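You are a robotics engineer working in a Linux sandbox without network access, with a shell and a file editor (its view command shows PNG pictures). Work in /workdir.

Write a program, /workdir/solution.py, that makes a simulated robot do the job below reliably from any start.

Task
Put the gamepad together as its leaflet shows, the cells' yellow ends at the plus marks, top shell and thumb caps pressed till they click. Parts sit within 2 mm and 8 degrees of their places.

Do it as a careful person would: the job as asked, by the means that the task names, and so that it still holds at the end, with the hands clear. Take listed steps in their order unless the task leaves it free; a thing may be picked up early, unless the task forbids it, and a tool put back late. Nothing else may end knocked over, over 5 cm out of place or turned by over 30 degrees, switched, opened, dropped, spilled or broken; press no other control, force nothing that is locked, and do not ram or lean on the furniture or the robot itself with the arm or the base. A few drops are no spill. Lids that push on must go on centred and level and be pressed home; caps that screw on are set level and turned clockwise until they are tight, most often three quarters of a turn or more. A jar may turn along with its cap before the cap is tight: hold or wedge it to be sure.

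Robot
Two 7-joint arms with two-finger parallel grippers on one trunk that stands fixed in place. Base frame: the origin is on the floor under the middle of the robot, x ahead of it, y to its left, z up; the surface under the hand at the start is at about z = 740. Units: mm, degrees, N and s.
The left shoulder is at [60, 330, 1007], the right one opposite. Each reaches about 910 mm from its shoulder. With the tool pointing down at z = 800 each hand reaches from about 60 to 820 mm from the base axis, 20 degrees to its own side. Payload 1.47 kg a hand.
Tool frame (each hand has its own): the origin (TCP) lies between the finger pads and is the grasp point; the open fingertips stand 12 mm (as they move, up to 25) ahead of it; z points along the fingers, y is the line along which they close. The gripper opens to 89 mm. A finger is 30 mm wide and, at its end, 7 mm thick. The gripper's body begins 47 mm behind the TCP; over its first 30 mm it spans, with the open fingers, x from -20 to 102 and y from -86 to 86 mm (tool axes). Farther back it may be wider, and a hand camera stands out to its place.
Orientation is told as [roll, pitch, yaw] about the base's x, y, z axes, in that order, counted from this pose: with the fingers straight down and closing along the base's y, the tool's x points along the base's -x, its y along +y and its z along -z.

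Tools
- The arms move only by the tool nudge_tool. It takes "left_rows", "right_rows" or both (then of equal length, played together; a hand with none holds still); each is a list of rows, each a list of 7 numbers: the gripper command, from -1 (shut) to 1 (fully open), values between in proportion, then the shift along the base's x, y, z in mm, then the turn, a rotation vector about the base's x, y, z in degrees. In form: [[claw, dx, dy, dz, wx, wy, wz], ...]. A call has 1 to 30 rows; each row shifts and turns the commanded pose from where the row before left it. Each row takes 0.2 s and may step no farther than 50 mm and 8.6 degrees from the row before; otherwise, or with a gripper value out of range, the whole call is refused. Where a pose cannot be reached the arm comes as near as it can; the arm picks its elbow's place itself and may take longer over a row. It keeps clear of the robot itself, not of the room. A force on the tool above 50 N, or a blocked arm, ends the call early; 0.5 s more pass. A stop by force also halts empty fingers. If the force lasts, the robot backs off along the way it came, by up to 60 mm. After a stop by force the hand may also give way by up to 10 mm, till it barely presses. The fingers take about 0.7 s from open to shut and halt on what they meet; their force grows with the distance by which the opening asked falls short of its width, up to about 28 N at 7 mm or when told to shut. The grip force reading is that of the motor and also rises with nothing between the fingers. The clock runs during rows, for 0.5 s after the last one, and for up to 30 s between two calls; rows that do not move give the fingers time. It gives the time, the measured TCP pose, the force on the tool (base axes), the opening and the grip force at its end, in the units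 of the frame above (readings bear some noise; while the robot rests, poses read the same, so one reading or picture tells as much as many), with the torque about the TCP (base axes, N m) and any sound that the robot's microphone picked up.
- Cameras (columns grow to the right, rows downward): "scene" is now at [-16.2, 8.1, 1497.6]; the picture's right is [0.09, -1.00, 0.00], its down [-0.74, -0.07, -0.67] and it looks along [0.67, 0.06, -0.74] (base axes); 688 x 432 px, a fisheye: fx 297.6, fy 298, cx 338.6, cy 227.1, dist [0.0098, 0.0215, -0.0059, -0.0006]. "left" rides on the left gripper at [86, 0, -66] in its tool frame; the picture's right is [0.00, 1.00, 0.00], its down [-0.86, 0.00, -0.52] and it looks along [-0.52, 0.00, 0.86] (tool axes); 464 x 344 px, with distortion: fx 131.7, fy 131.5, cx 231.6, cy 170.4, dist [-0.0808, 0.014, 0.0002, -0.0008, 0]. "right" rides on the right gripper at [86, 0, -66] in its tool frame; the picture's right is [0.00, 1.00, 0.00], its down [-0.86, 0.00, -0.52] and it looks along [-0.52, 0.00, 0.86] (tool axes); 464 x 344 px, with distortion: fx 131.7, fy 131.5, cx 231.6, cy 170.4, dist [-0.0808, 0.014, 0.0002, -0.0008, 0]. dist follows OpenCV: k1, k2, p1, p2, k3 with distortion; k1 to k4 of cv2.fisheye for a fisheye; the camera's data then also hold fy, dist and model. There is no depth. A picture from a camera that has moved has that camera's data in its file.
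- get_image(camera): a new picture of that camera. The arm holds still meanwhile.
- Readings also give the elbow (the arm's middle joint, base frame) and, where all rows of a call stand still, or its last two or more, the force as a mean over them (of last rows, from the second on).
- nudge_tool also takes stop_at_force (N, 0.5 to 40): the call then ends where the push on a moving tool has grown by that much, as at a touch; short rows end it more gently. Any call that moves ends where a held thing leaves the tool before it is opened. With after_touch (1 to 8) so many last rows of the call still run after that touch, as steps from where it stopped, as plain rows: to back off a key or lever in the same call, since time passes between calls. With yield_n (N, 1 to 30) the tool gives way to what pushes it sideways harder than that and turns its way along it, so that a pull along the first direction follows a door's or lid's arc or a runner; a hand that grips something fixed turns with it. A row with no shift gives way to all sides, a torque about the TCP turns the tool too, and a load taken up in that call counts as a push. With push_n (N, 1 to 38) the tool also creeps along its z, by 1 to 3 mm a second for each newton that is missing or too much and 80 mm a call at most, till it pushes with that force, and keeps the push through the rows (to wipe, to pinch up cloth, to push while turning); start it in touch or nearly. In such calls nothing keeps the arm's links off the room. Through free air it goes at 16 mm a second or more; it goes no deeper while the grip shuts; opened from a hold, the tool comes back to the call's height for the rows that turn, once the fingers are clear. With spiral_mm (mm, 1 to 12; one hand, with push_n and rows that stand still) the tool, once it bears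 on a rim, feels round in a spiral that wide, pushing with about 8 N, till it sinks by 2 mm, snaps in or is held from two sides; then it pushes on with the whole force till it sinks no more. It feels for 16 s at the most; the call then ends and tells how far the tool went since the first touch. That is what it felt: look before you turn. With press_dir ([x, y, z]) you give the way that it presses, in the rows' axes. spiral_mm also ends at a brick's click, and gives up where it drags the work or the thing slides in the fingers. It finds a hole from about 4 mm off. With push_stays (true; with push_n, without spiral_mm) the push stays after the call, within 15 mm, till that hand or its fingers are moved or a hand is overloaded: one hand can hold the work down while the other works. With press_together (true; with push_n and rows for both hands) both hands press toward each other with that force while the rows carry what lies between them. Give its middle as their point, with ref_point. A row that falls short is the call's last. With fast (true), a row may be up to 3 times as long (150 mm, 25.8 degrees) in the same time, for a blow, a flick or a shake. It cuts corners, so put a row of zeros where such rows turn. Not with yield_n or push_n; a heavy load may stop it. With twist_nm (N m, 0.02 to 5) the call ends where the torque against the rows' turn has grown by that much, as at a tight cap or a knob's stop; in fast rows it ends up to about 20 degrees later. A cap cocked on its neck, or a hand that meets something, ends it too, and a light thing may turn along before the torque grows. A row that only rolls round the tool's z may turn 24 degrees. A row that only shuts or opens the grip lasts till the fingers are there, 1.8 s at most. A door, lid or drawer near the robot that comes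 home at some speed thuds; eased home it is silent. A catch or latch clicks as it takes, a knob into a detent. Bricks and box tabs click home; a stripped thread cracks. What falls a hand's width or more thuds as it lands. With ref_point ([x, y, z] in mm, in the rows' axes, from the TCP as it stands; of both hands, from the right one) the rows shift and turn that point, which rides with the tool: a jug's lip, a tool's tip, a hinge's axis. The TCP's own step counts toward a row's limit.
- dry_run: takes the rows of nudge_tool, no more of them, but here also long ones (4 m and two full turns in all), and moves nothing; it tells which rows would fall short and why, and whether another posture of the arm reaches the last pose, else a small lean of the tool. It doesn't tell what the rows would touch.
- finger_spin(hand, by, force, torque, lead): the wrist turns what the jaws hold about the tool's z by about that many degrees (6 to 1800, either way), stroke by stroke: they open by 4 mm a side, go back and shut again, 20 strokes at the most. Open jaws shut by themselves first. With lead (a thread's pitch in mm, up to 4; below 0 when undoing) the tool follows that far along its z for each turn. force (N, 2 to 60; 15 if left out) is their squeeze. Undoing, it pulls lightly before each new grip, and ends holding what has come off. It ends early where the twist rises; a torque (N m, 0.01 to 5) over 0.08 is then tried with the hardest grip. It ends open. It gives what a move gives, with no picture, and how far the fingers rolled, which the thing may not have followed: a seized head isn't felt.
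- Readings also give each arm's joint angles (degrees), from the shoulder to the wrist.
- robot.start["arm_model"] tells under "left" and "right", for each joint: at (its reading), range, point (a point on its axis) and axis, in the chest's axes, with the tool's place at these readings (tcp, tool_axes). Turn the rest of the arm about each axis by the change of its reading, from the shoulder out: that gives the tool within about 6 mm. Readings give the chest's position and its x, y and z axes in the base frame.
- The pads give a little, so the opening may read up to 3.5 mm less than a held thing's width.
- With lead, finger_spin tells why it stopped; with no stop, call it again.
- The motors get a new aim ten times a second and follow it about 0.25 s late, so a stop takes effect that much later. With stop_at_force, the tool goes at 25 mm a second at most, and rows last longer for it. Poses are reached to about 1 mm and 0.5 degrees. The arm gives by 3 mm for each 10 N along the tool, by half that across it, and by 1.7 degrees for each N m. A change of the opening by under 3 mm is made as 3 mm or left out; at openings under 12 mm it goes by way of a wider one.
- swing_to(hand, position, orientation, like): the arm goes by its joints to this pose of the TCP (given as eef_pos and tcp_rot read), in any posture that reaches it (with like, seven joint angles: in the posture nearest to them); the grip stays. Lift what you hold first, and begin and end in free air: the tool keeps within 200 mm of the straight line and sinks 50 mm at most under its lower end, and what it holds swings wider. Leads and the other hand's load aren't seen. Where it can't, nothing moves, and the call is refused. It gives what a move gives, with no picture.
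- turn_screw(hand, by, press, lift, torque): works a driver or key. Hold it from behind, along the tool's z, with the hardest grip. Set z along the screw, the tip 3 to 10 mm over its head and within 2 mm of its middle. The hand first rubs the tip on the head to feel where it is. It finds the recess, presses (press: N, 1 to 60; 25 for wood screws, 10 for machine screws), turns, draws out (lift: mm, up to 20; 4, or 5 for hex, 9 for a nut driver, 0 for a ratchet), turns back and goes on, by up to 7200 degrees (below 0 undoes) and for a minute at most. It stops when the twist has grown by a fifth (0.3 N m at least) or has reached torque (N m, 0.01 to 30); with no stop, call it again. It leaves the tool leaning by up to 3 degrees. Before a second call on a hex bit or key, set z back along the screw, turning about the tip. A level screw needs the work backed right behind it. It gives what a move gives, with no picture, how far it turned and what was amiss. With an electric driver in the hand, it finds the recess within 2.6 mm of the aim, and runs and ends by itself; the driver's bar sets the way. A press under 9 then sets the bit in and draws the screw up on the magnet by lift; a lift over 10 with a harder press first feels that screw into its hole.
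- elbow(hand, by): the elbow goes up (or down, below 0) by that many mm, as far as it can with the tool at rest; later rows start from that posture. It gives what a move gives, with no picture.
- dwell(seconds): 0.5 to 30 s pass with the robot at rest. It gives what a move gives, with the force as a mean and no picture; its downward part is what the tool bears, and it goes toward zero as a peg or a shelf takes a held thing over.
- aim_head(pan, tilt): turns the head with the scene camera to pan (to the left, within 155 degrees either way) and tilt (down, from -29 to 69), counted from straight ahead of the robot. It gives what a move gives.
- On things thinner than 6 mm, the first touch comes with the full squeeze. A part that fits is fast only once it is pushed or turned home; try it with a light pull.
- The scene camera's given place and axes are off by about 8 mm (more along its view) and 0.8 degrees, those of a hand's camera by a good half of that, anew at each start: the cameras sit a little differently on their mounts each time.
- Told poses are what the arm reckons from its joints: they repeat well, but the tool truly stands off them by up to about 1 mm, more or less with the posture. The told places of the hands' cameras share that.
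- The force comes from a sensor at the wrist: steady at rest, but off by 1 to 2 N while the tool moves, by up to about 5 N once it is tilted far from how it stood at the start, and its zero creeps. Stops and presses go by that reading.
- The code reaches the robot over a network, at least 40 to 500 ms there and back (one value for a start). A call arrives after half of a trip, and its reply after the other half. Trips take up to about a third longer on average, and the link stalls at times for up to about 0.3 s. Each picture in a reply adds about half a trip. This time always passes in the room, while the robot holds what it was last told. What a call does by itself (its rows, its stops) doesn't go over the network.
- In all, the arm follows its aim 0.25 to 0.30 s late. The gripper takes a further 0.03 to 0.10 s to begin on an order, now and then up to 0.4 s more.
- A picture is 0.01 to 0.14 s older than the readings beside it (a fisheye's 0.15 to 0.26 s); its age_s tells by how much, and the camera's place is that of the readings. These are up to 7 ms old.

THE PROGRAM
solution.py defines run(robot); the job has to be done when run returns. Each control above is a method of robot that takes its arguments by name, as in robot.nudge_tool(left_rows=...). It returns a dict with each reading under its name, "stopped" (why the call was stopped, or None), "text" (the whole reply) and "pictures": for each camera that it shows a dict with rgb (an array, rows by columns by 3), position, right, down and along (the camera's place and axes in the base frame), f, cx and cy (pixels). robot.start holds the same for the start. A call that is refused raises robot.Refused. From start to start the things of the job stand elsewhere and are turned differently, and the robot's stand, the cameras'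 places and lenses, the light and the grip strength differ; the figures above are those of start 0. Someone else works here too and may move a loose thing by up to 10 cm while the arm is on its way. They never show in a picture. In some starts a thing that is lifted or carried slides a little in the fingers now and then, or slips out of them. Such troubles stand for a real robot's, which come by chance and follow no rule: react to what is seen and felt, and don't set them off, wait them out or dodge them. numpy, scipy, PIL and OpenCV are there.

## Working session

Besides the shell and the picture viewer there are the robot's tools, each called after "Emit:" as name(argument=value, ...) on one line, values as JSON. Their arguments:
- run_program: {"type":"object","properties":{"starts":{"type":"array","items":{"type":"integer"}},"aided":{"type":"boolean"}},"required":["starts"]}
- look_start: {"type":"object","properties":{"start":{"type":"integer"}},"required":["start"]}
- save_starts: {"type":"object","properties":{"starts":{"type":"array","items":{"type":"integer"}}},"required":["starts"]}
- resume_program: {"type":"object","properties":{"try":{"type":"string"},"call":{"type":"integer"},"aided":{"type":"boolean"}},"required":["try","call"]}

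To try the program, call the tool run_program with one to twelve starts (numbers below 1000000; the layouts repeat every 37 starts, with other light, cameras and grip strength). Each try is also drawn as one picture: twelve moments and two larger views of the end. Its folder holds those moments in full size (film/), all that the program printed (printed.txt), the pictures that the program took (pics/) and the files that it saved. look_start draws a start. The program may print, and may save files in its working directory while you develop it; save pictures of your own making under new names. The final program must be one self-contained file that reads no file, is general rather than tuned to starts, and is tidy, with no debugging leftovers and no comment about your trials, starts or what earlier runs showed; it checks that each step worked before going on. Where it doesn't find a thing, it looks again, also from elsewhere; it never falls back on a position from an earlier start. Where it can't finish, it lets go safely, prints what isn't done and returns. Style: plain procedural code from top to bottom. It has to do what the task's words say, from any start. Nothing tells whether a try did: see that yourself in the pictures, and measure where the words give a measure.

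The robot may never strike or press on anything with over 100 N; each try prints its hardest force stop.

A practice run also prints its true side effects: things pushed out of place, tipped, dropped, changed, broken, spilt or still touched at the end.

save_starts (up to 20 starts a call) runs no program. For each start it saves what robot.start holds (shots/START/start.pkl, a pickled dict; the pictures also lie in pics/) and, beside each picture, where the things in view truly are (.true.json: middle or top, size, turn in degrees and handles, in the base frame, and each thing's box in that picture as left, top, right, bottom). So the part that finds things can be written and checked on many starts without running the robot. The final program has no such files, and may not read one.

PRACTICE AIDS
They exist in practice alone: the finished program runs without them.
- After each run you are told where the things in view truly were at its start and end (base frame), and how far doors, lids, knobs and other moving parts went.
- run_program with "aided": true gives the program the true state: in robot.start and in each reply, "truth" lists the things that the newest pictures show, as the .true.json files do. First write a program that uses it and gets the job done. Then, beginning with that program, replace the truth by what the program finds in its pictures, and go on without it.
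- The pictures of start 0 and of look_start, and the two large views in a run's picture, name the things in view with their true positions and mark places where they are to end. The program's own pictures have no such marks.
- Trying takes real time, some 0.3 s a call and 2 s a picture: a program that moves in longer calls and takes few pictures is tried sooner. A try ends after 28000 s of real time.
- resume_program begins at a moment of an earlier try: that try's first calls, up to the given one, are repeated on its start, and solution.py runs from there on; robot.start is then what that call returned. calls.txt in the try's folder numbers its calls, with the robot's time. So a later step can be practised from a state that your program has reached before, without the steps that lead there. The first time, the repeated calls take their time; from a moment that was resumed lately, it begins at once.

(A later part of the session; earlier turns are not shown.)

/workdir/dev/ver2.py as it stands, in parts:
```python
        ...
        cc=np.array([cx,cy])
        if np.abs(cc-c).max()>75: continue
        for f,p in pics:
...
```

View /workdir/runs/051_start218/film.png

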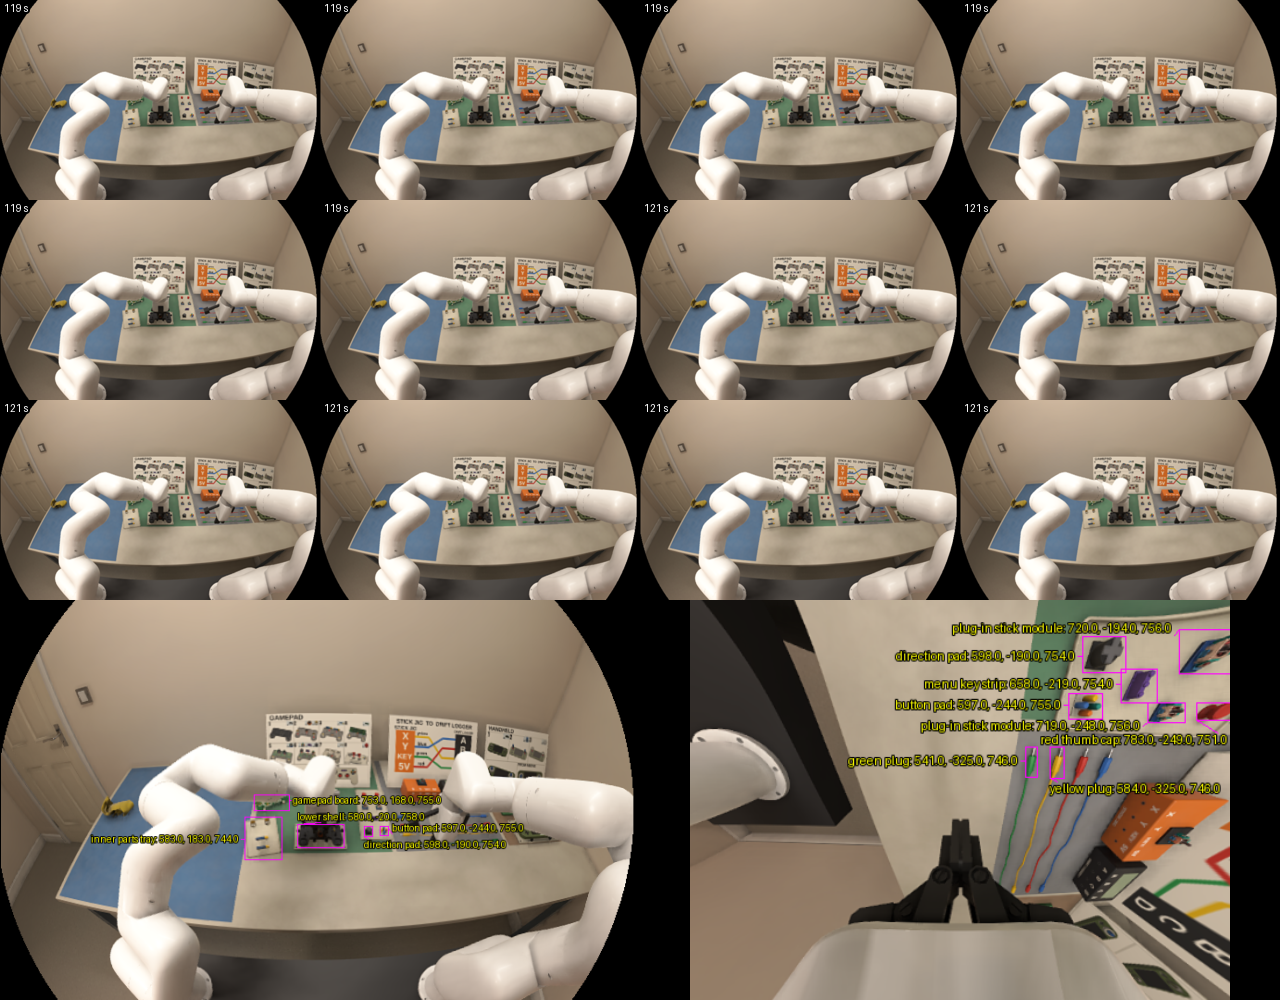

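Emit:
run_program(starts=[185,186,187,188,189,190,191,192,193,194,195,196], aided=false)

```text
start 185: the program ran to its end; ended at 697 s after 378 calls; force stops 0; side effects: none; picture: runs/053_start185/film.png
truly, at the start (base frame, mm): rumble motor middle [622.0, 146.0, 754.0], turned -88.0 degrees; battery cell middle [555.0, 117.0, 749.0], turned -88.0 degrees; rumble motor middle [624.0, 94.0, 754.0], turned -88.0 degrees; battery cell middle [515.0, 115.0, 749.0], turned -88.0 degrees; speaker middle [589.0, 118.0, 749.0], turned -88.0 degrees; gamepad board middle [720.0, 118.0, 755.0], turned -95.0 degrees; plug-in stick module middle [627.0, -235.0, 756.0], turned -93.0 degrees; plug-in stick module middle [625.0, -289.0, 756.0], turned -93.0 degrees; direction pad middle [506.0, -229.0, 754.0], turned -93.0 degrees; button pad middle [503.0, -283.0, 755.0], turned -93.0 degrees; menu key strip middle [564.0, -259.0, 754.0], turned -93.0 degrees; top shell middle [689.0, -76.0, 751.0], turned -110.0 degrees; red thumb cap middle [691.0, -240.0, 751.0], turned -93.0 degrees; red thumb cap middle [689.0, -291.0, 751.0], turned -93.0 degrees; inner parts tray middle [567.0, 118.0, 744.0], turned -88.0 degrees; lower shell middle [530.0, -70.0, 758.0], turned -90.0 degrees
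truly, at the end (base frame, mm): rumble motor middle [505.0, -127.0, 761.0], turned -92.0 degrees; rumble motor middle [505.0, -12.0, 761.0], turned -93.0 degrees; gamepad board middle [547.0, -69.0, 766.0], turned -90.0 degrees; top shell middle [531.0, -69.0, 771.0], turned -90.0 degrees; green plug middle [491.0, -375.0, 746.0], turned -180.0 degrees; yellow plug middle [534.0, -375.0, 746.0], turned -180.0 degrees; red plug middle [577.0, -375.0, 746.0], turned -180.0 degrees; keys tray middle [598.0, -261.0, 744.0], turned -93.0 degrees; blue plug middle [620.0, -375.0, 746.0], turned -180.0 degrees; inner parts tray middle [567.0, 118.0, 744.0], turned -88.0 degrees; lower shell middle [531.0, -69.0, 758.0], turned -90.0 degrees; stick jig middle [738.0, -482.0, 785.0], turned -90.0 degrees; board rest middle [719.0, 118.0, 746.0], turned -95.0 degrees
The gamepad is together.

start 186: the program ran to its end; ended at 797 s after 352 calls; force stops 0; side effects: none; picture: runs/053_start186/film.png
truly, at the start (base frame, mm): rumble motor middle [642.0, 125.0, 754.0], turned -89.0 degrees; battery cell middle [574.0, 97.0, 749.0], turned -89.0 degrees; rumble motor middle [643.0, 73.0, 754.0], turned -89.0 degrees; battery cell middle [534.0, 96.0, 749.0], turned -89.0 degrees; speaker middle [608.0, 98.0, 749.0], turned -89.0 degrees; gamepad board middle [755.0, 121.0, 755.0], turned -78.0 degrees; plug-in stick module middle [699.0, -221.0, 756.0], turned -89.0 degrees; plug-in stick module middle [700.0, -275.0, 756.0], turned -89.0 degrees; direction pad middle [577.0, -224.0, 754.0], turned -89.0 degrees; button pad middle [578.0, -278.0, 755.0], turned -89.0 degrees; menu key strip middle [637.0, -249.0, 754.0], turned -89.0 degrees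; top shell middle [735.0, -66.0, 751.0], turned -109.0 degrees; green plug middle [541.0, -375.0, 746.0], turned -180.0 degrees; yellow plug middle [584.0, -375.0, 746.0], turned -180.0 degrees; inner parts tray middle [586.0, 97.0, 744.0], turned -89.0 degrees; red plug middle [627.0, -375.0, 746.0], turned -180.0 degrees
truly, at the end (base frame, mm): rumble motor middle [554.0, -127.0, 761.0], turned -93.0 degrees; rumble motor middle [554.0, -12.0, 761.0], turned -90.0 degrees; gamepad board middle [597.0, -70.0, 766.0], turned -90.0 degrees; top shell middle [581.0, -70.0, 771.0], turned -90.0 degrees; green plug middle [541.0, -375.0, 746.0], turned -180.0 degrees; yellow plug middle [584.0, -375.0, 746.0], turned -180.0 degrees; red plug middle [627.0, -375.0, 746.0], turned -180.0 degrees; blue plug middle [670.0, -375.0, 746.0], turned -180.0 degrees; keys tray middle [672.0, -249.0, 744.0], turned -89.0 degrees; inner parts tray middle [586.0, 97.0, 744.0], turned -89.0 degrees; lower shell middle [581.0, -70.0, 758.0], turned -90.0 degrees; stick jig middle [788.0, -482.0, 785.0], turned -90.0 degrees; board rest middle [754.0, 121.0, 746.0], turned -78.0 degrees
The gamepad is together.

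start 187: the program ran to its end; ended at 703 s after 378 calls; force stops 0; side effects: none; picture: runs/053_start187/film.png
truly, at the start (base frame, mm): rumble motor middle [618.0, 226.0, 754.0], turned -78.0 degrees; battery cell middle [556.0, 187.0, 749.0], turned -78.0 degrees; rumble motor middle [628.0, 176.0, 754.0], turned -78.0 degrees; battery cell middle [517.0, 178.0, 749.0], turned -78.0 degrees; speaker middle [590.0, 194.0, 749.0], turned -78.0 degrees; gamepad board middle [712.0, 176.0, 755.0], turned -90.0 degrees; plug-in stick module middle [645.0, -174.0, 756.0], turned -85.0 degrees; plug-in stick module middle [649.0, -228.0, 756.0], turned -85.0 degrees; direction pad middle [523.0, -184.0, 754.0], turned -85.0 degrees; button pad middle [527.0, -238.0, 755.0], turned -85.0 degrees; menu key strip middle [585.0, -206.0, 754.0], turned -85.0 degrees; top shell middle [673.0, -9.0, 751.0], turned -102.0 degrees; red thumb cap middle [709.0, -170.0, 751.0], turned -85.0 degrees; green plug middle [491.0, -325.0, 746.0], turned -180.0 degrees; lower shell middle [530.0, -20.0, 758.0], turned -90.0 degrees; yellow plug middle [534.0, -325.0, 746.0], turned -180.0 degrees
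truly, at the end (base frame, mm): rumble motor middle [504.0, 38.0, 761.0], turned -89.0 degrees; battery cell middle [556.0, 8.0, 756.0], turned -90.0 degrees; gamepad board middle [547.0, -19.0, 766.0], turned -90.0 degrees; top shell middle [531.0, -19.0, 771.0], turned -90.0 degrees; green plug middle [491.0, -325.0, 746.0], turned -180.0 degrees; yellow plug middle [534.0, -325.0, 746.0], turned -180.0 degrees; red plug middle [577.0, -325.0, 746.0], turned -180.0 degrees; blue plug middle [620.0, -325.0, 746.0], turned -180.0 degrees; inner parts tray middle [568.0, 189.0, 744.0], turned -78.0 degrees; keys tray middle [619.0, -203.0, 744.0], turned -85.0 degrees; stick jig middle [738.0, -432.0, 785.0], turned -90.0 degrees; board rest middle [711.0, 177.0, 746.0], turned -90.0 degrees; lower shell middle [531.0, -19.0, 758.0], turned -90.0 degrees; drift logger middle [738.0, -598.0, 773.0], turned -90.0 degrees
The gamepad is together.

start 188: the program ran to its end; ended at 784 s after 376 calls; force stops 0; side effects: none; picture: runs/053_start188/film.png
truly, at the start (base frame, mm): rumble motor middle [663.0, 197.0, 754.0], turned -81.0 degrees; battery cell middle [600.0, 162.0, 749.0], turned -81.0 degrees; rumble motor middle [671.0, 146.0, 754.0], turned -81.0 degrees; battery cell middle [560.0, 156.0, 749.0], turned -81.0 degrees; speaker middle [634.0, 167.0, 749.0], turned -81.0 degrees; gamepad board middle [779.0, 187.0, 755.0], turned -98.0 degrees; plug-in stick module middle [667.0, -179.0, 756.0], turned -98.0 degrees; plug-in stick module middle [660.0, -233.0, 756.0], turned -98.0 degrees; direction pad middle [546.0, -163.0, 754.0], turned -98.0 degrees; button pad middle [539.0, -216.0, 755.0], turned -98.0 degrees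; menu key strip middle [602.0, -198.0, 754.0], turned -98.0 degrees; top shell middle [709.0, -21.0, 751.0], turned -86.0 degrees; red thumb cap middle [730.0, -189.0, 751.0], turned -98.0 degrees; red thumb cap middle [723.0, -241.0, 751.0], turned -98.0 degrees; inner parts tray middle [612.0, 163.0, 744.0], turned -81.0 degrees; lower shell middle [580.0, -20.0, 758.0], turned -90.0 degrees
truly, at the end (base frame, mm): rumble motor middle [554.0, 38.0, 761.0], turned -93.0 degrees; rumble motor middle [554.0, -77.0, 761.0], turned -91.0 degrees; gamepad board middle [597.0, -19.0, 766.0], turned -90.0 degrees; plug-in stick module middle [586.0, 1.0, 776.0], turned -90.0 degrees; top shell middle [581.0, -19.0, 771.0], turned -90.0 degrees; green plug middle [541.0, -325.0, 746.0], turned -180.0 degrees; yellow plug middle [584.0, -325.0, 746.0], turned -180.0 degrees; red plug middle [627.0, -325.0, 746.0], turned -180.0 degrees; blue plug middle [670.0, -325.0, 746.0], turned -180.0 degrees; keys tray middle [636.0, -202.0, 744.0], turned -98.0 degrees; inner parts tray middle [612.0, 163.0, 744.0], turned -81.0 degrees; lower shell middle [581.0, -19.0, 758.0], turned -90.0 degrees; stick jig middle [788.0, -432.0, 785.0], turned -90.0 degrees; board rest middle [778.0, 188.0, 746.0], turned -98.0 degrees
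The gamepad is together.

start 189: the program ran to its end; ended at 774 s after 365 calls; force stops 0; side effects: none; picture: runs/053_start189/film.png
truly, at the start (base frame, mm): rumble motor middle [717.0, 201.0, 754.0], turned -89.0 degrees; battery cell middle [649.0, 175.0, 749.0], turned -89.0 degrees; rumble motor middle [718.0, 149.0, 754.0], turned -89.0 degrees; battery cell middle [609.0, 174.0, 749.0], turned -89.0 degrees; gamepad board middle [808.0, 189.0, 755.0], turned -80.0 degrees; plug-in stick module middle [706.0, -165.0, 756.0], turned -88.0 degrees; plug-in stick module middle [707.0, -219.0, 756.0], turned -88.0 degrees; direction pad middle [584.0, -169.0, 754.0], turned -88.0 degrees; button pad middle [586.0, -223.0, 755.0], turned -88.0 degrees; menu key strip middle [645.0, -194.0, 754.0], turned -88.0 degrees; top shell middle [768.0, -18.0, 751.0], turned -87.0 degrees; green plug middle [591.0, -325.0, 746.0], turned -180.0 degrees; yellow plug middle [634.0, -325.0, 746.0], turned -180.0 degrees; inner parts tray middle [662.0, 175.0, 744.0], turned -89.0 degrees; keys tray middle [679.0, -193.0, 744.0], turned -88.0 degrees; lower shell middle [630.0, -20.0, 758.0], turned -90.0 degrees
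truly, at the end (base frame, mm): rumble motor middle [604.0, 38.0, 761.0], turned -88.0 degrees; rumble motor middle [604.0, -77.0, 761.0], turned -88.0 degrees; gamepad board middle [647.0, -20.0, 766.0], turned -90.0 degrees; top shell middle [631.0, -19.0, 771.0], turned -90.0 degrees; green plug middle [591.0, -325.0, 746.0], turned -180.0 degrees; yellow plug middle [634.0, -325.0, 746.0], turned -180.0 degrees; red plug middle [677.0, -325.0, 746.0], turned -180.0 degrees; inner parts tray middle [662.0, 175.0, 744.0], turned -89.0 degrees; blue plug middle [720.0, -325.0, 746.0], turned -180.0 degrees; keys tray middle [679.0, -193.0, 744.0], turned -88.0 degrees; lower shell middle [631.0, -19.0, 758.0], turned -90.0 degrees; board rest middle [807.0, 189.0, 746.0], turned -80.0 degrees; stick jig middle [838.0, -432.0, 785.0], turned -90.0 degrees
The gamepad is together.

start 190: the program ran to its end; ended at 719 s after 364 calls; force stops 0; side effects: none; picture: runs/053_start190/film.png
truly, at the start (base frame, mm): rumble motor middle [675.0, 70.0, 754.0], turned -115.0 degrees; battery cell middle [602.0, 75.0, 749.0], turned -115.0 degrees; rumble motor middle [652.0, 23.0, 754.0], turned -115.0 degrees; battery cell middle [566.0, 92.0, 749.0], turned -115.0 degrees; gamepad board middle [765.0, 62.0, 755.0], turned -90.0 degrees; plug-in stick module middle [701.0, -282.0, 756.0], turned -86.0 degrees; plug-in stick module middle [705.0, -336.0, 756.0], turned -86.0 degrees; direction pad middle [579.0, -291.0, 754.0], turned -86.0 degrees; button pad middle [583.0, -345.0, 755.0], turned -86.0 degrees; menu key strip middle [641.0, -314.0, 754.0], turned -86.0 degrees; top shell middle [719.0, -140.0, 751.0], turned 76.0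 degrees; inner parts tray middle [613.0, 70.0, 744.0], turned -115.0 degrees; lower shell middle [580.0, -120.0, 758.0], turned -90.0 degrees; green plug middle [541.0, -425.0, 746.0], turned -180.0 degrees; yellow plug middle [584.0, -425.0, 746.0], turned -180.0 degrees
truly, at the end (base frame, mm): rumble motor middle [555.0, -63.0, 761.0], turned -90.0 degrees; rumble motor middle [554.0, -177.0, 761.0], turned -91.0 degrees; gamepad board middle [597.0, -120.0, 766.0], turned -90.0 degrees; button pad middle [605.0, -169.0, 775.0], turned -90.0 degrees; top shell middle [581.0, -120.0, 771.0], turned -90.0 degrees; green plug middle [541.0, -425.0, 746.0], turned -180.0 degrees; yellow plug middle [584.0, -425.0, 746.0], turned -180.0 degrees; red plug middle [627.0, -425.0, 746.0], turned -180.0 degrees; keys tray middle [675.0, -311.0, 744.0], turned -86.0 degrees; blue plug middle [670.0, -425.0, 746.0], turned -180.0 degrees; lower shell middle [581.0, -120.0, 758.0], turned -90.0 degrees; inner parts tray middle [613.0, 70.0, 744.0], turned -115.0 degrees; stick jig middle [788.0, -532.0, 785.0], turned -90.0 degrees
The gamepad is together.

start 191: the program ran to its end; ended at 653 s after 350 calls; force stops 0; side effects: none; picture: runs/053_start191/film.png
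truly, at the start (base frame, mm): rumble motor middle [692.0, 139.0, 754.0], turned -90.0 degrees; battery cell middle [623.0, 113.0, 749.0], turned -90.0 degrees; rumble motor middle [691.0, 87.0, 754.0], turned -90.0 degrees; battery cell middle [583.0, 114.0, 749.0], turned -90.0 degrees; speaker middle [657.0, 113.0, 749.0], turned -90.0 degrees; gamepad board middle [785.0, 138.0, 755.0], turned -91.0 degrees; plug-in stick module middle [674.0, -232.0, 756.0], turned -91.0 degrees; plug-in stick module middle [673.0, -286.0, 756.0], turned -91.0 degrees; direction pad middle [552.0, -231.0, 754.0], turned -91.0 degrees; button pad middle [551.0, -285.0, 755.0], turned -91.0 degrees; menu key strip middle [612.0, -258.0, 754.0], turned -91.0 degrees; top shell middle [736.0, -95.0, 751.0], turned 31.0 degrees; red thumb cap middle [738.0, -234.0, 751.0], turned -91.0 degrees; red thumb cap middle [737.0, -285.0, 751.0], turned -91.0 degrees; inner parts tray middle [635.0, 113.0, 744.0], turned -90.0 degrees; lower shell middle [580.0, -70.0, 758.0], turned -90.0 degrees
truly, at the end (base frame, mm): rumble motor middle [555.0, -12.0, 761.0], turned -93.0 degrees; rumble motor middle [555.0, -127.0, 761.0], turned -90.0 degrees; gamepad board middle [597.0, -70.0, 766.0], turned -90.0 degrees; top shell middle [581.0, -70.0, 771.0], turned -90.0 degrees; green plug middle [541.0, -375.0, 746.0], turned -180.0 degrees; yellow plug middle [584.0, -375.0, 746.0], turned -180.0 degrees; red plug middle [627.0, -375.0, 746.0], turned -180.0 degrees; keys tray middle [646.0, -259.0, 744.0], turned -91.0 degrees; blue plug middle [670.0, -375.0, 746.0], turned -180.0 degrees; inner parts tray middle [635.0, 113.0, 744.0], turned -90.0 degrees; lower shell middle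 [581.0, -70.0, 758.0], turned -90.0 degrees; stick jig middle [788.0, -482.0, 785.0], turned -90.0 degrees; board rest middle [784.0, 139.0, 746.0], turned -91.0 degrees
The gamepad is together.

start 192: the program ran to its end; ended at 890 s after 404 calls; force stops 0; side effects: none; picture: runs/053_start192/film.png
truly, at the start (base frame, mm): rumble motor middle [720.0, 169.0, 754.0], turned -92.0 degrees; battery cell middle [651.0, 145.0, 749.0], turned -92.0 degrees; rumble motor middle [719.0, 117.0, 754.0], turned -92.0 degrees; battery cell middle [611.0, 146.0, 749.0], turned -92.0 degrees; speaker middle [685.0, 144.0, 749.0], turned -92.0 degrees; gamepad board middle [811.0, 105.0, 755.0], turned -81.0 degrees; plug-in stick module middle [710.0, -241.0, 756.0], turned -95.0 degrees; plug-in stick module middle [705.0, -294.0, 756.0], turned -95.0 degrees; direction pad middle [588.0, -229.0, 754.0], turned -95.0 degrees; button pad middle [583.0, -283.0, 755.0], turned -95.0 degrees; menu key strip middle [645.0, -262.0, 754.0], turned -95.0 degrees; top shell middle [787.0, -66.0, 751.0], turned -100.0 degrees; red thumb cap middle [773.0, -247.0, 751.0], turned -95.0 degrees; red thumb cap middle [769.0, -299.0, 751.0], turned -95.0 degrees; inner parts tray middle [663.0, 145.0, 744.0], turned -92.0 degrees; lower shell middle [630.0, -70.0, 758.0], turned -90.0 degrees
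truly, at the end (base frame, mm): rumble motor middle [605.0, -127.0, 761.0], turned -90.0 degrees; rumble motor middle [605.0, -11.0, 761.0], turned -92.0 degrees; gamepad board middle [646.0, -70.0, 766.0], turned -90.0 degrees; top shell middle [631.0, -69.0, 771.0], turned -90.0 degrees; green plug middle [591.0, -375.0, 746.0], turned -180.0 degrees; yellow plug middle [634.0, -375.0, 746.0], turned -180.0 degrees; red plug middle [677.0, -375.0, 746.0], turned -180.0 degrees; keys tray middle [679.0, -265.0, 744.0], turned -95.0 degrees; blue plug middle [720.0, -375.0, 746.0], turned -180.0 degrees; inner parts tray middle [663.0, 145.0, 744.0], turned -92.0 degrees; lower shell middle [631.0, -69.0, 758.0], turned -90.0 degrees
The gamepad is together.

start 193: the program ran to its end; ended at 703 s after 378 calls; force stops 0; side effects: none; picture: runs/053_start193/film.png
truly, at the start (base frame, mm): rumble motor middle [609.0, 167.0, 754.0], turned -72.0 degrees; battery cell middle [552.0, 121.0, 749.0], turned -72.0 degrees; rumble motor middle [625.0, 118.0, 754.0], turned -72.0 degrees; battery cell middle [514.0, 109.0, 749.0], turned -72.0 degrees; speaker middle [584.0, 132.0, 749.0], turned -72.0 degrees; gamepad board middle [714.0, 109.0, 755.0], turned -87.0 degrees; plug-in stick module middle [623.0, -223.0, 756.0], turned -84.0 degrees; plug-in stick module middle [629.0, -277.0, 756.0], turned -84.0 degrees; direction pad middle [502.0, -237.0, 754.0], turned -84.0 degrees; button pad middle [508.0, -290.0, 755.0], turned -84.0 degrees; menu key strip middle [564.0, -257.0, 754.0], turned -84.0 degrees; top shell middle [676.0, -66.0, 751.0], turned -86.0 degrees; inner parts tray middle [563.0, 125.0, 744.0], turned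 -72.0 degrees; green plug middle [491.0, -375.0, 746.0], turned -180.0 degrees; lower shell middle [530.0, -70.0, 758.0], turned -90.0 degrees; yellow plug middle [534.0, -375.0, 746.0], turned -180.0 degrees
truly, at the end (base frame, mm): rumble motor middle [504.0, -12.0, 761.0], turned -94.0 degrees; gamepad board middle [547.0, -70.0, 766.0], turned -90.0 degrees; top shell middle [531.0, -69.0, 771.0], turned -90.0 degrees; green plug middle [491.0, -375.0, 746.0], turned -180.0 degrees; yellow plug middle [534.0, -375.0, 746.0], turned -180.0 degrees; red plug middle [577.0, -375.0, 746.0], turned -180.0 degrees; keys tray middle [598.0, -253.0, 744.0], turned -84.0 degrees; blue plug middle [620.0, -375.0, 746.0], turned -180.0 degrees; inner parts tray middle [563.0, 125.0, 744.0], turned -72.0 degrees; lower shell middle [531.0, -69.0, 758.0], turned -90.0 degrees; stick jig middle [738.0, -482.0, 785.0], turned -90.0 degrees; board rest middle [713.0, 109.0, 746.0], turned -87.0 degrees
The gamepad is together.

start 194: the program ran to its end; ended at 702 s after 350 calls; force stops 0; side effects: none; picture: runs/053_start194/film.png
truly, at the start (base frame, mm): rumble motor middle [665.0, 227.0, 754.0], turned -74.0 degrees; battery cell middle [607.0, 184.0, 749.0], turned -74.0 degrees; rumble motor middle [679.0, 177.0, 754.0], turned -74.0 degrees; battery cell middle [568.0, 173.0, 749.0], turned -74.0 degrees; speaker middle [639.0, 193.0, 749.0], turned -74.0 degrees; gamepad board middle [766.0, 145.0, 755.0], turned -90.0 degrees; plug-in stick module middle [686.0, -167.0, 756.0], turned -89.0 degrees; plug-in stick module middle [687.0, -221.0, 756.0], turned -89.0 degrees; direction pad middle [564.0, -169.0, 754.0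], turned -89.0 degrees; button pad middle [565.0, -223.0, 755.0], turned -89.0 degrees; menu key strip middle [624.0, -195.0, 754.0], turned -89.0 degrees; top shell middle [755.0, -30.0, 751.0], turned -90.0 degrees; red thumb cap middle [751.0, -219.0, 751.0], turned -89.0 degrees; green plug middle [541.0, -325.0, 746.0], turned -180.0 degrees; yellow plug middle [584.0, -325.0, 746.0], turned -180.0 degrees; inner parts tray middle [618.0, 187.0, 744.0], turned -74.0 degrees
truly, at the end (base frame, mm): rumble motor middle [554.0, -76.0, 761.0], turned -93.0 degrees; rumble motor middle [554.0, 38.0, 761.0], turned -87.0 degrees; gamepad board middle [597.0, -19.0, 766.0], turned -90.0 degrees; top shell middle [581.0, -19.0, 771.0], turned -90.0 degrees; green plug middle [541.0, -325.0, 746.0], turned -180.0 degrees; yellow plug middle [584.0, -325.0, 746.0], turned -180.0 degrees; red plug middle [627.0, -325.0, 746.0], turned -180.0 degrees; blue plug middle [670.0, -325.0, 746.0], turned -180.0 degrees; inner parts tray middle [618.0, 187.0, 744.0], turned -74.0 degrees; keys tray middle [658.0, -194.0, 744.0], turned -89.0 degrees; lower shell middle [581.0, -19.0, 758.0], turned -90.0 degrees; stick jig middle [788.0, -432.0, 785.0], turned -90.0 degrees; board rest middle [765.0, 145.0, 746.0], turned -90.0 degrees
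The gamepad is together.

start 195: the program ran to its end; ended at 664 s after 352 calls; force stops 0; side effects: none; picture: runs/053_start195/film.png
truly, at the start (base frame, mm): rumble motor middle [617.0, 225.0, 754.0], turned -104.0 degrees; battery cell middle [545.0, 216.0, 749.0], turned -104.0 degrees; rumble motor middle [605.0, 174.0, 754.0], turned -104.0 degrees; battery cell middle [506.0, 226.0, 749.0], turned -104.0 degrees; speaker middle [578.0, 208.0, 749.0], turned -104.0 degrees; gamepad board middle [712.0, 260.0, 755.0], turned -101.0 degrees; plug-in stick module middle [650.0, -131.0, 756.0], turned -92.0 degrees; plug-in stick module middle [648.0, -185.0, 756.0], turned -92.0 degrees; direction pad middle [528.0, -126.0, 754.0], turned -92.0 degrees; button pad middle [526.0, -180.0, 755.0], turned -92.0 degrees; menu key strip middle [587.0, -155.0, 754.0], turned -92.0 degrees; top shell middle [673.0, 12.0, 751.0], turned 102.0 degrees; red thumb cap middle [714.0, -134.0, 751.0], turned -92.0 degrees; red thumb cap middle [712.0, -186.0, 751.0], turned -92.0 degrees; inner parts tray middle [557.0, 213.0, 744.0], turned -104.0 degrees; lower shell middle [530.0, 30.0, 758.0], turned -90.0 degrees
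truly, at the end (base frame, mm): gamepad board middle [547.0, 30.0, 766.0], turned -90.0 degrees; plug-in stick module middle [536.0, 50.0, 776.0], turned -90.0 degrees; plug-in stick module middle [536.0, 12.0, 776.0], turned -90.0 degrees; direction pad middle [555.0, 79.0, 775.0], turned -90.0 degrees; button pad middle [555.0, -19.0, 775.0], turned -91.0 degrees; menu key strip middle [563.0, 30.0, 774.0], turned -90.0 degrees; top shell middle [531.0, 30.0, 771.0], turned -90.0 degrees; red thumb cap middle [536.0, 13.0, 788.0], turned -94.0 degrees; red thumb cap middle [536.0, 51.0, 788.0], turned -93.0 degrees; green plug middle [491.0, -275.0, 746.0], turned -180.0 degrees; yellow plug middle [534.0, -275.0, 746.0], turned -180.0 degrees; red plug middle [577.0, -275.0, 746.0], turned -180.0 degrees; inner parts tray middle [557.0, 213.0, 744.0], turned -104.0 degrees; blue plug middle [620.0, -275.0, 746.0], turned -180.0 degrees; keys tray middle [621.0, -157.0, 744.0], turned -92.0 degrees; board rest middle [712.0, 260.0, 746.0], turned -101.0 degrees
The gamepad is together.

start 196: the program ran to its end; ended at 787 s after 406 calls; force stops 0; side effects: none; picture: runs/053_start196/film.png
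truly, at the start (base frame, mm): rumble motor middle [638.0, 229.0, 754.0], turned -116.0 degrees; battery cell middle [566.0, 235.0, 749.0], turned -116.0 degrees; rumble motor middle [616.0, 182.0, 754.0], turned -116.0 degrees; battery cell middle [530.0, 252.0, 749.0], turned -116.0 degrees; speaker middle [597.0, 220.0, 749.0], turned -116.0 degrees; gamepad board middle [734.0, 232.0, 755.0], turned -103.0 degrees; plug-in stick module middle [662.0, -145.0, 756.0], turned -94.0 degrees; plug-in stick module middle [658.0, -199.0, 756.0], turned -94.0 degrees; direction pad middle [540.0, -137.0, 754.0], turned -94.0 degrees; button pad middle [537.0, -191.0, 755.0], turned -94.0 degrees; menu key strip middle [598.0, -168.0, 754.0], turned -94.0 degrees; top shell middle [712.0, 1.0, 751.0], turned -82.0 degrees; red thumb cap middle [726.0, -150.0, 751.0], turned -94.0 degrees; red thumb cap middle [722.0, -202.0, 751.0], turned -94.0 degrees; inner parts tray middle [577.0, 230.0, 744.0], turned -116.0 degrees; green plug middle [541.0, -275.0, 746.0], turned -180.0 degrees
truly, at the end (base frame, mm): rumble motor middle [554.0, 88.0, 761.0], turned -90.0 degrees; rumble motor middle [555.0, -26.0, 761.0], turned -91.0 degrees; gamepad board middle [596.0, 30.0, 766.0], turned -90.0 degrees; top shell middle [581.0, 31.0, 771.0], turned -90.0 degrees; green plug middle [541.0, -275.0, 746.0], turned -180.0 degrees; yellow plug middle [584.0, -275.0, 746.0], turned -180.0 degrees; inner parts tray middle [577.0, 230.0, 744.0], turned -116.0 degrees; red plug middle [627.0, -275.0, 746.0], turned -180.0 degrees; blue plug middle [670.0, -275.0, 746.0], turned -180.0 degrees; keys tray middle [632.0, -170.0, 744.0], turned -94.0 degrees; board rest middle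 [733.0, 233.0, 746.0], turned -103.0 degrees; lower shell middle [581.0, 31.0, 758.0], turned -90.0 degrees; stick jig middle [788.0, -382.0, 785.0], turned -90.0 degrees; drift logger middle [788.0, -548.0, 773.0], turned -90.0 degrees
The gamepad is together.
```

```bash
cd /workdir && export OMP_NUM_THREADS=1 && cmp solution.py /tmp/solution_042.py && echo clean; sed -i 's/np.abs(cc-c).max()>75/np.abs(cc-c).max()>130/' dev/ver2.py; rm -f /tmp/ver?.png; python3 dev/ver.py 053 /tmp/ver.png; python3 dev/ver2.py 053 /tmp/cells.png | cut -c1-40; python3 - <<'EOF'
import cv2,numpy as np
t=[]
for i in range(3):
    im=cv2.imread(f'/tmp/ver{i}.png');h,w=im.shape[0]//3,im.shape[1]//5
    t+=[im[2*h:,k*w:(k+1)*w].copy() for k in range(5)]
t=t[:12]
for k,x in enumerate(t): cv2.putText(x,str(185+k),(4,18),0,0.7,(0,255,255),2)
cv2.imwrite('/tmp/ends.png',np.vstack([np.hstack(t[i:i+4]) for i in range(0,12,4)]))
EOF
```

```text
clean
185 (np.float64(0.11622090242346939), '/
186 (np.float64(0.05019830197704082), '/
187 (np.float64(0.08838388871173469), '/
188 (np.float64(0.09016262755102042), '/
189 (np.float64(0.03498186383928571), '/
190 (np.float64(0.07270408163265306), '/
191 (np.float64(0.1031867825255102), '/w
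192 (np.float64(0.026681082589285712), '
193 (np.float64(0.09649533641581633), '/
194 (np.float64(0.03926678093112245), '/
195 (np.float64(0.03584382971938776), '/
196 (np.float64(0.038539341517857144), '
```

View /tmp/cells.png

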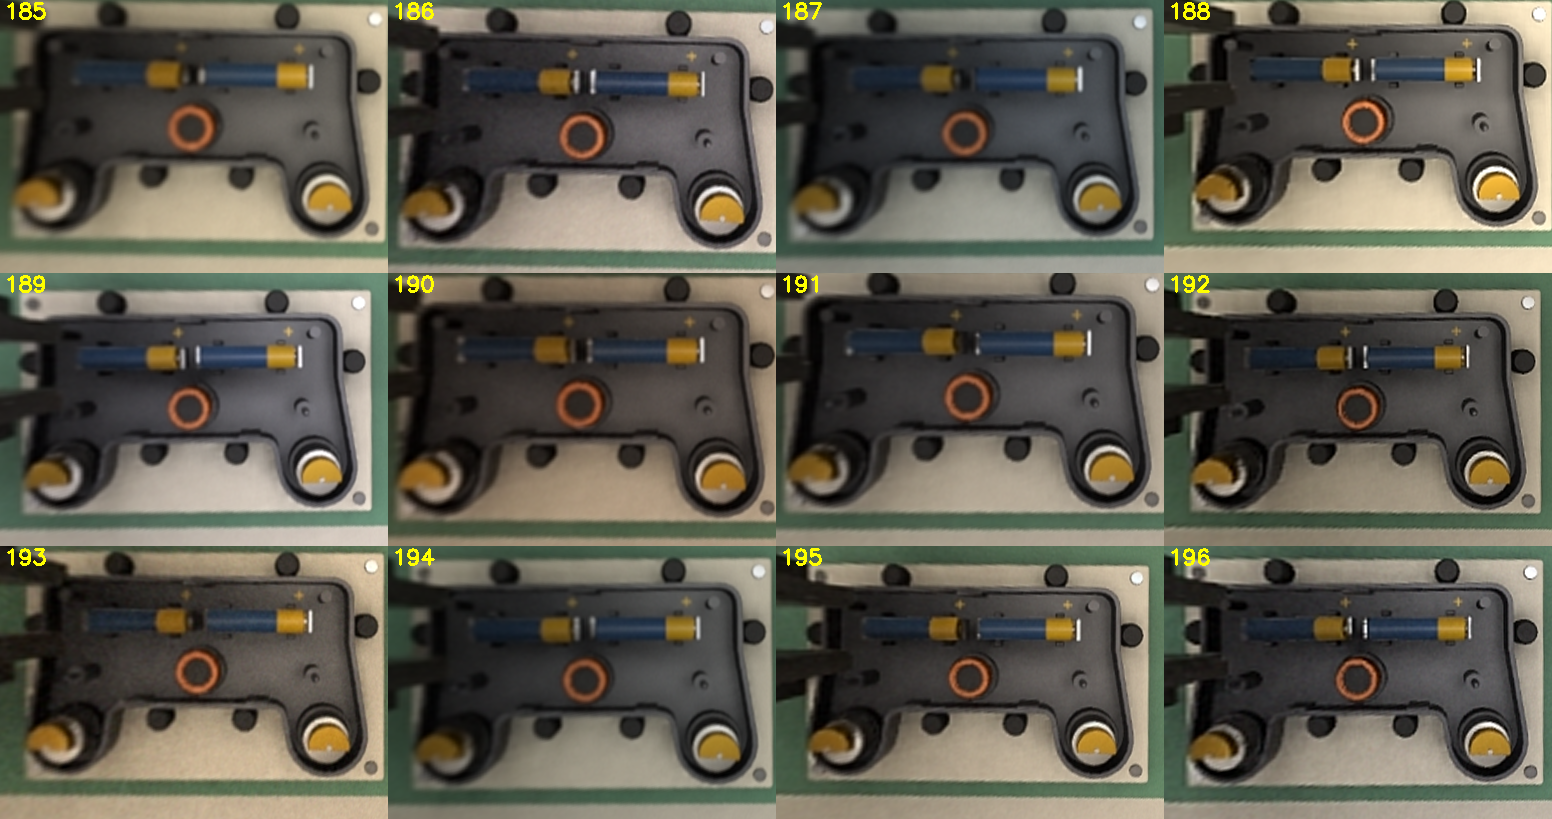

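View /tmp/ends.png

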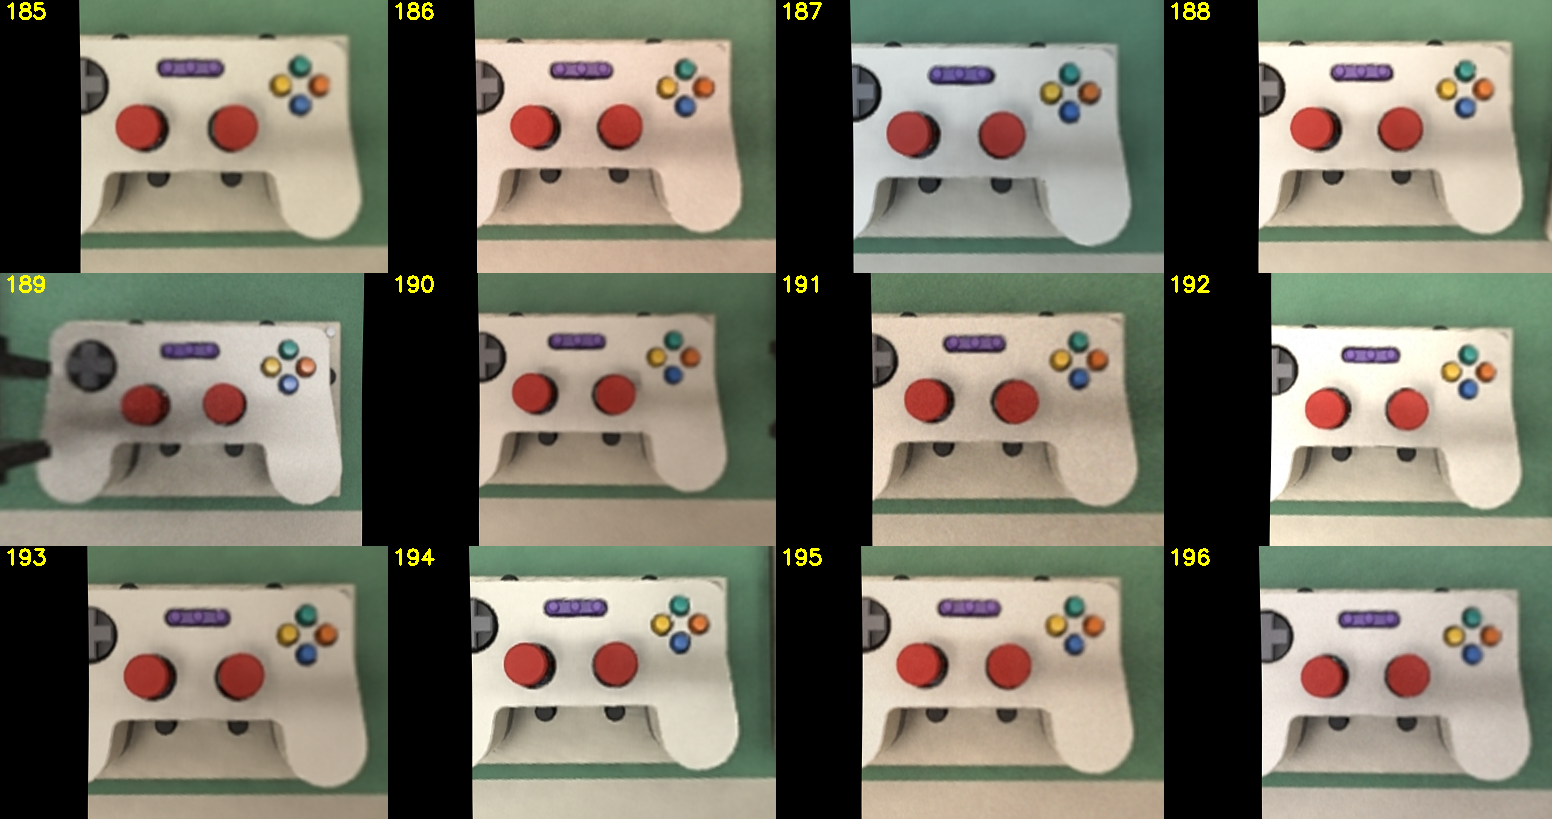

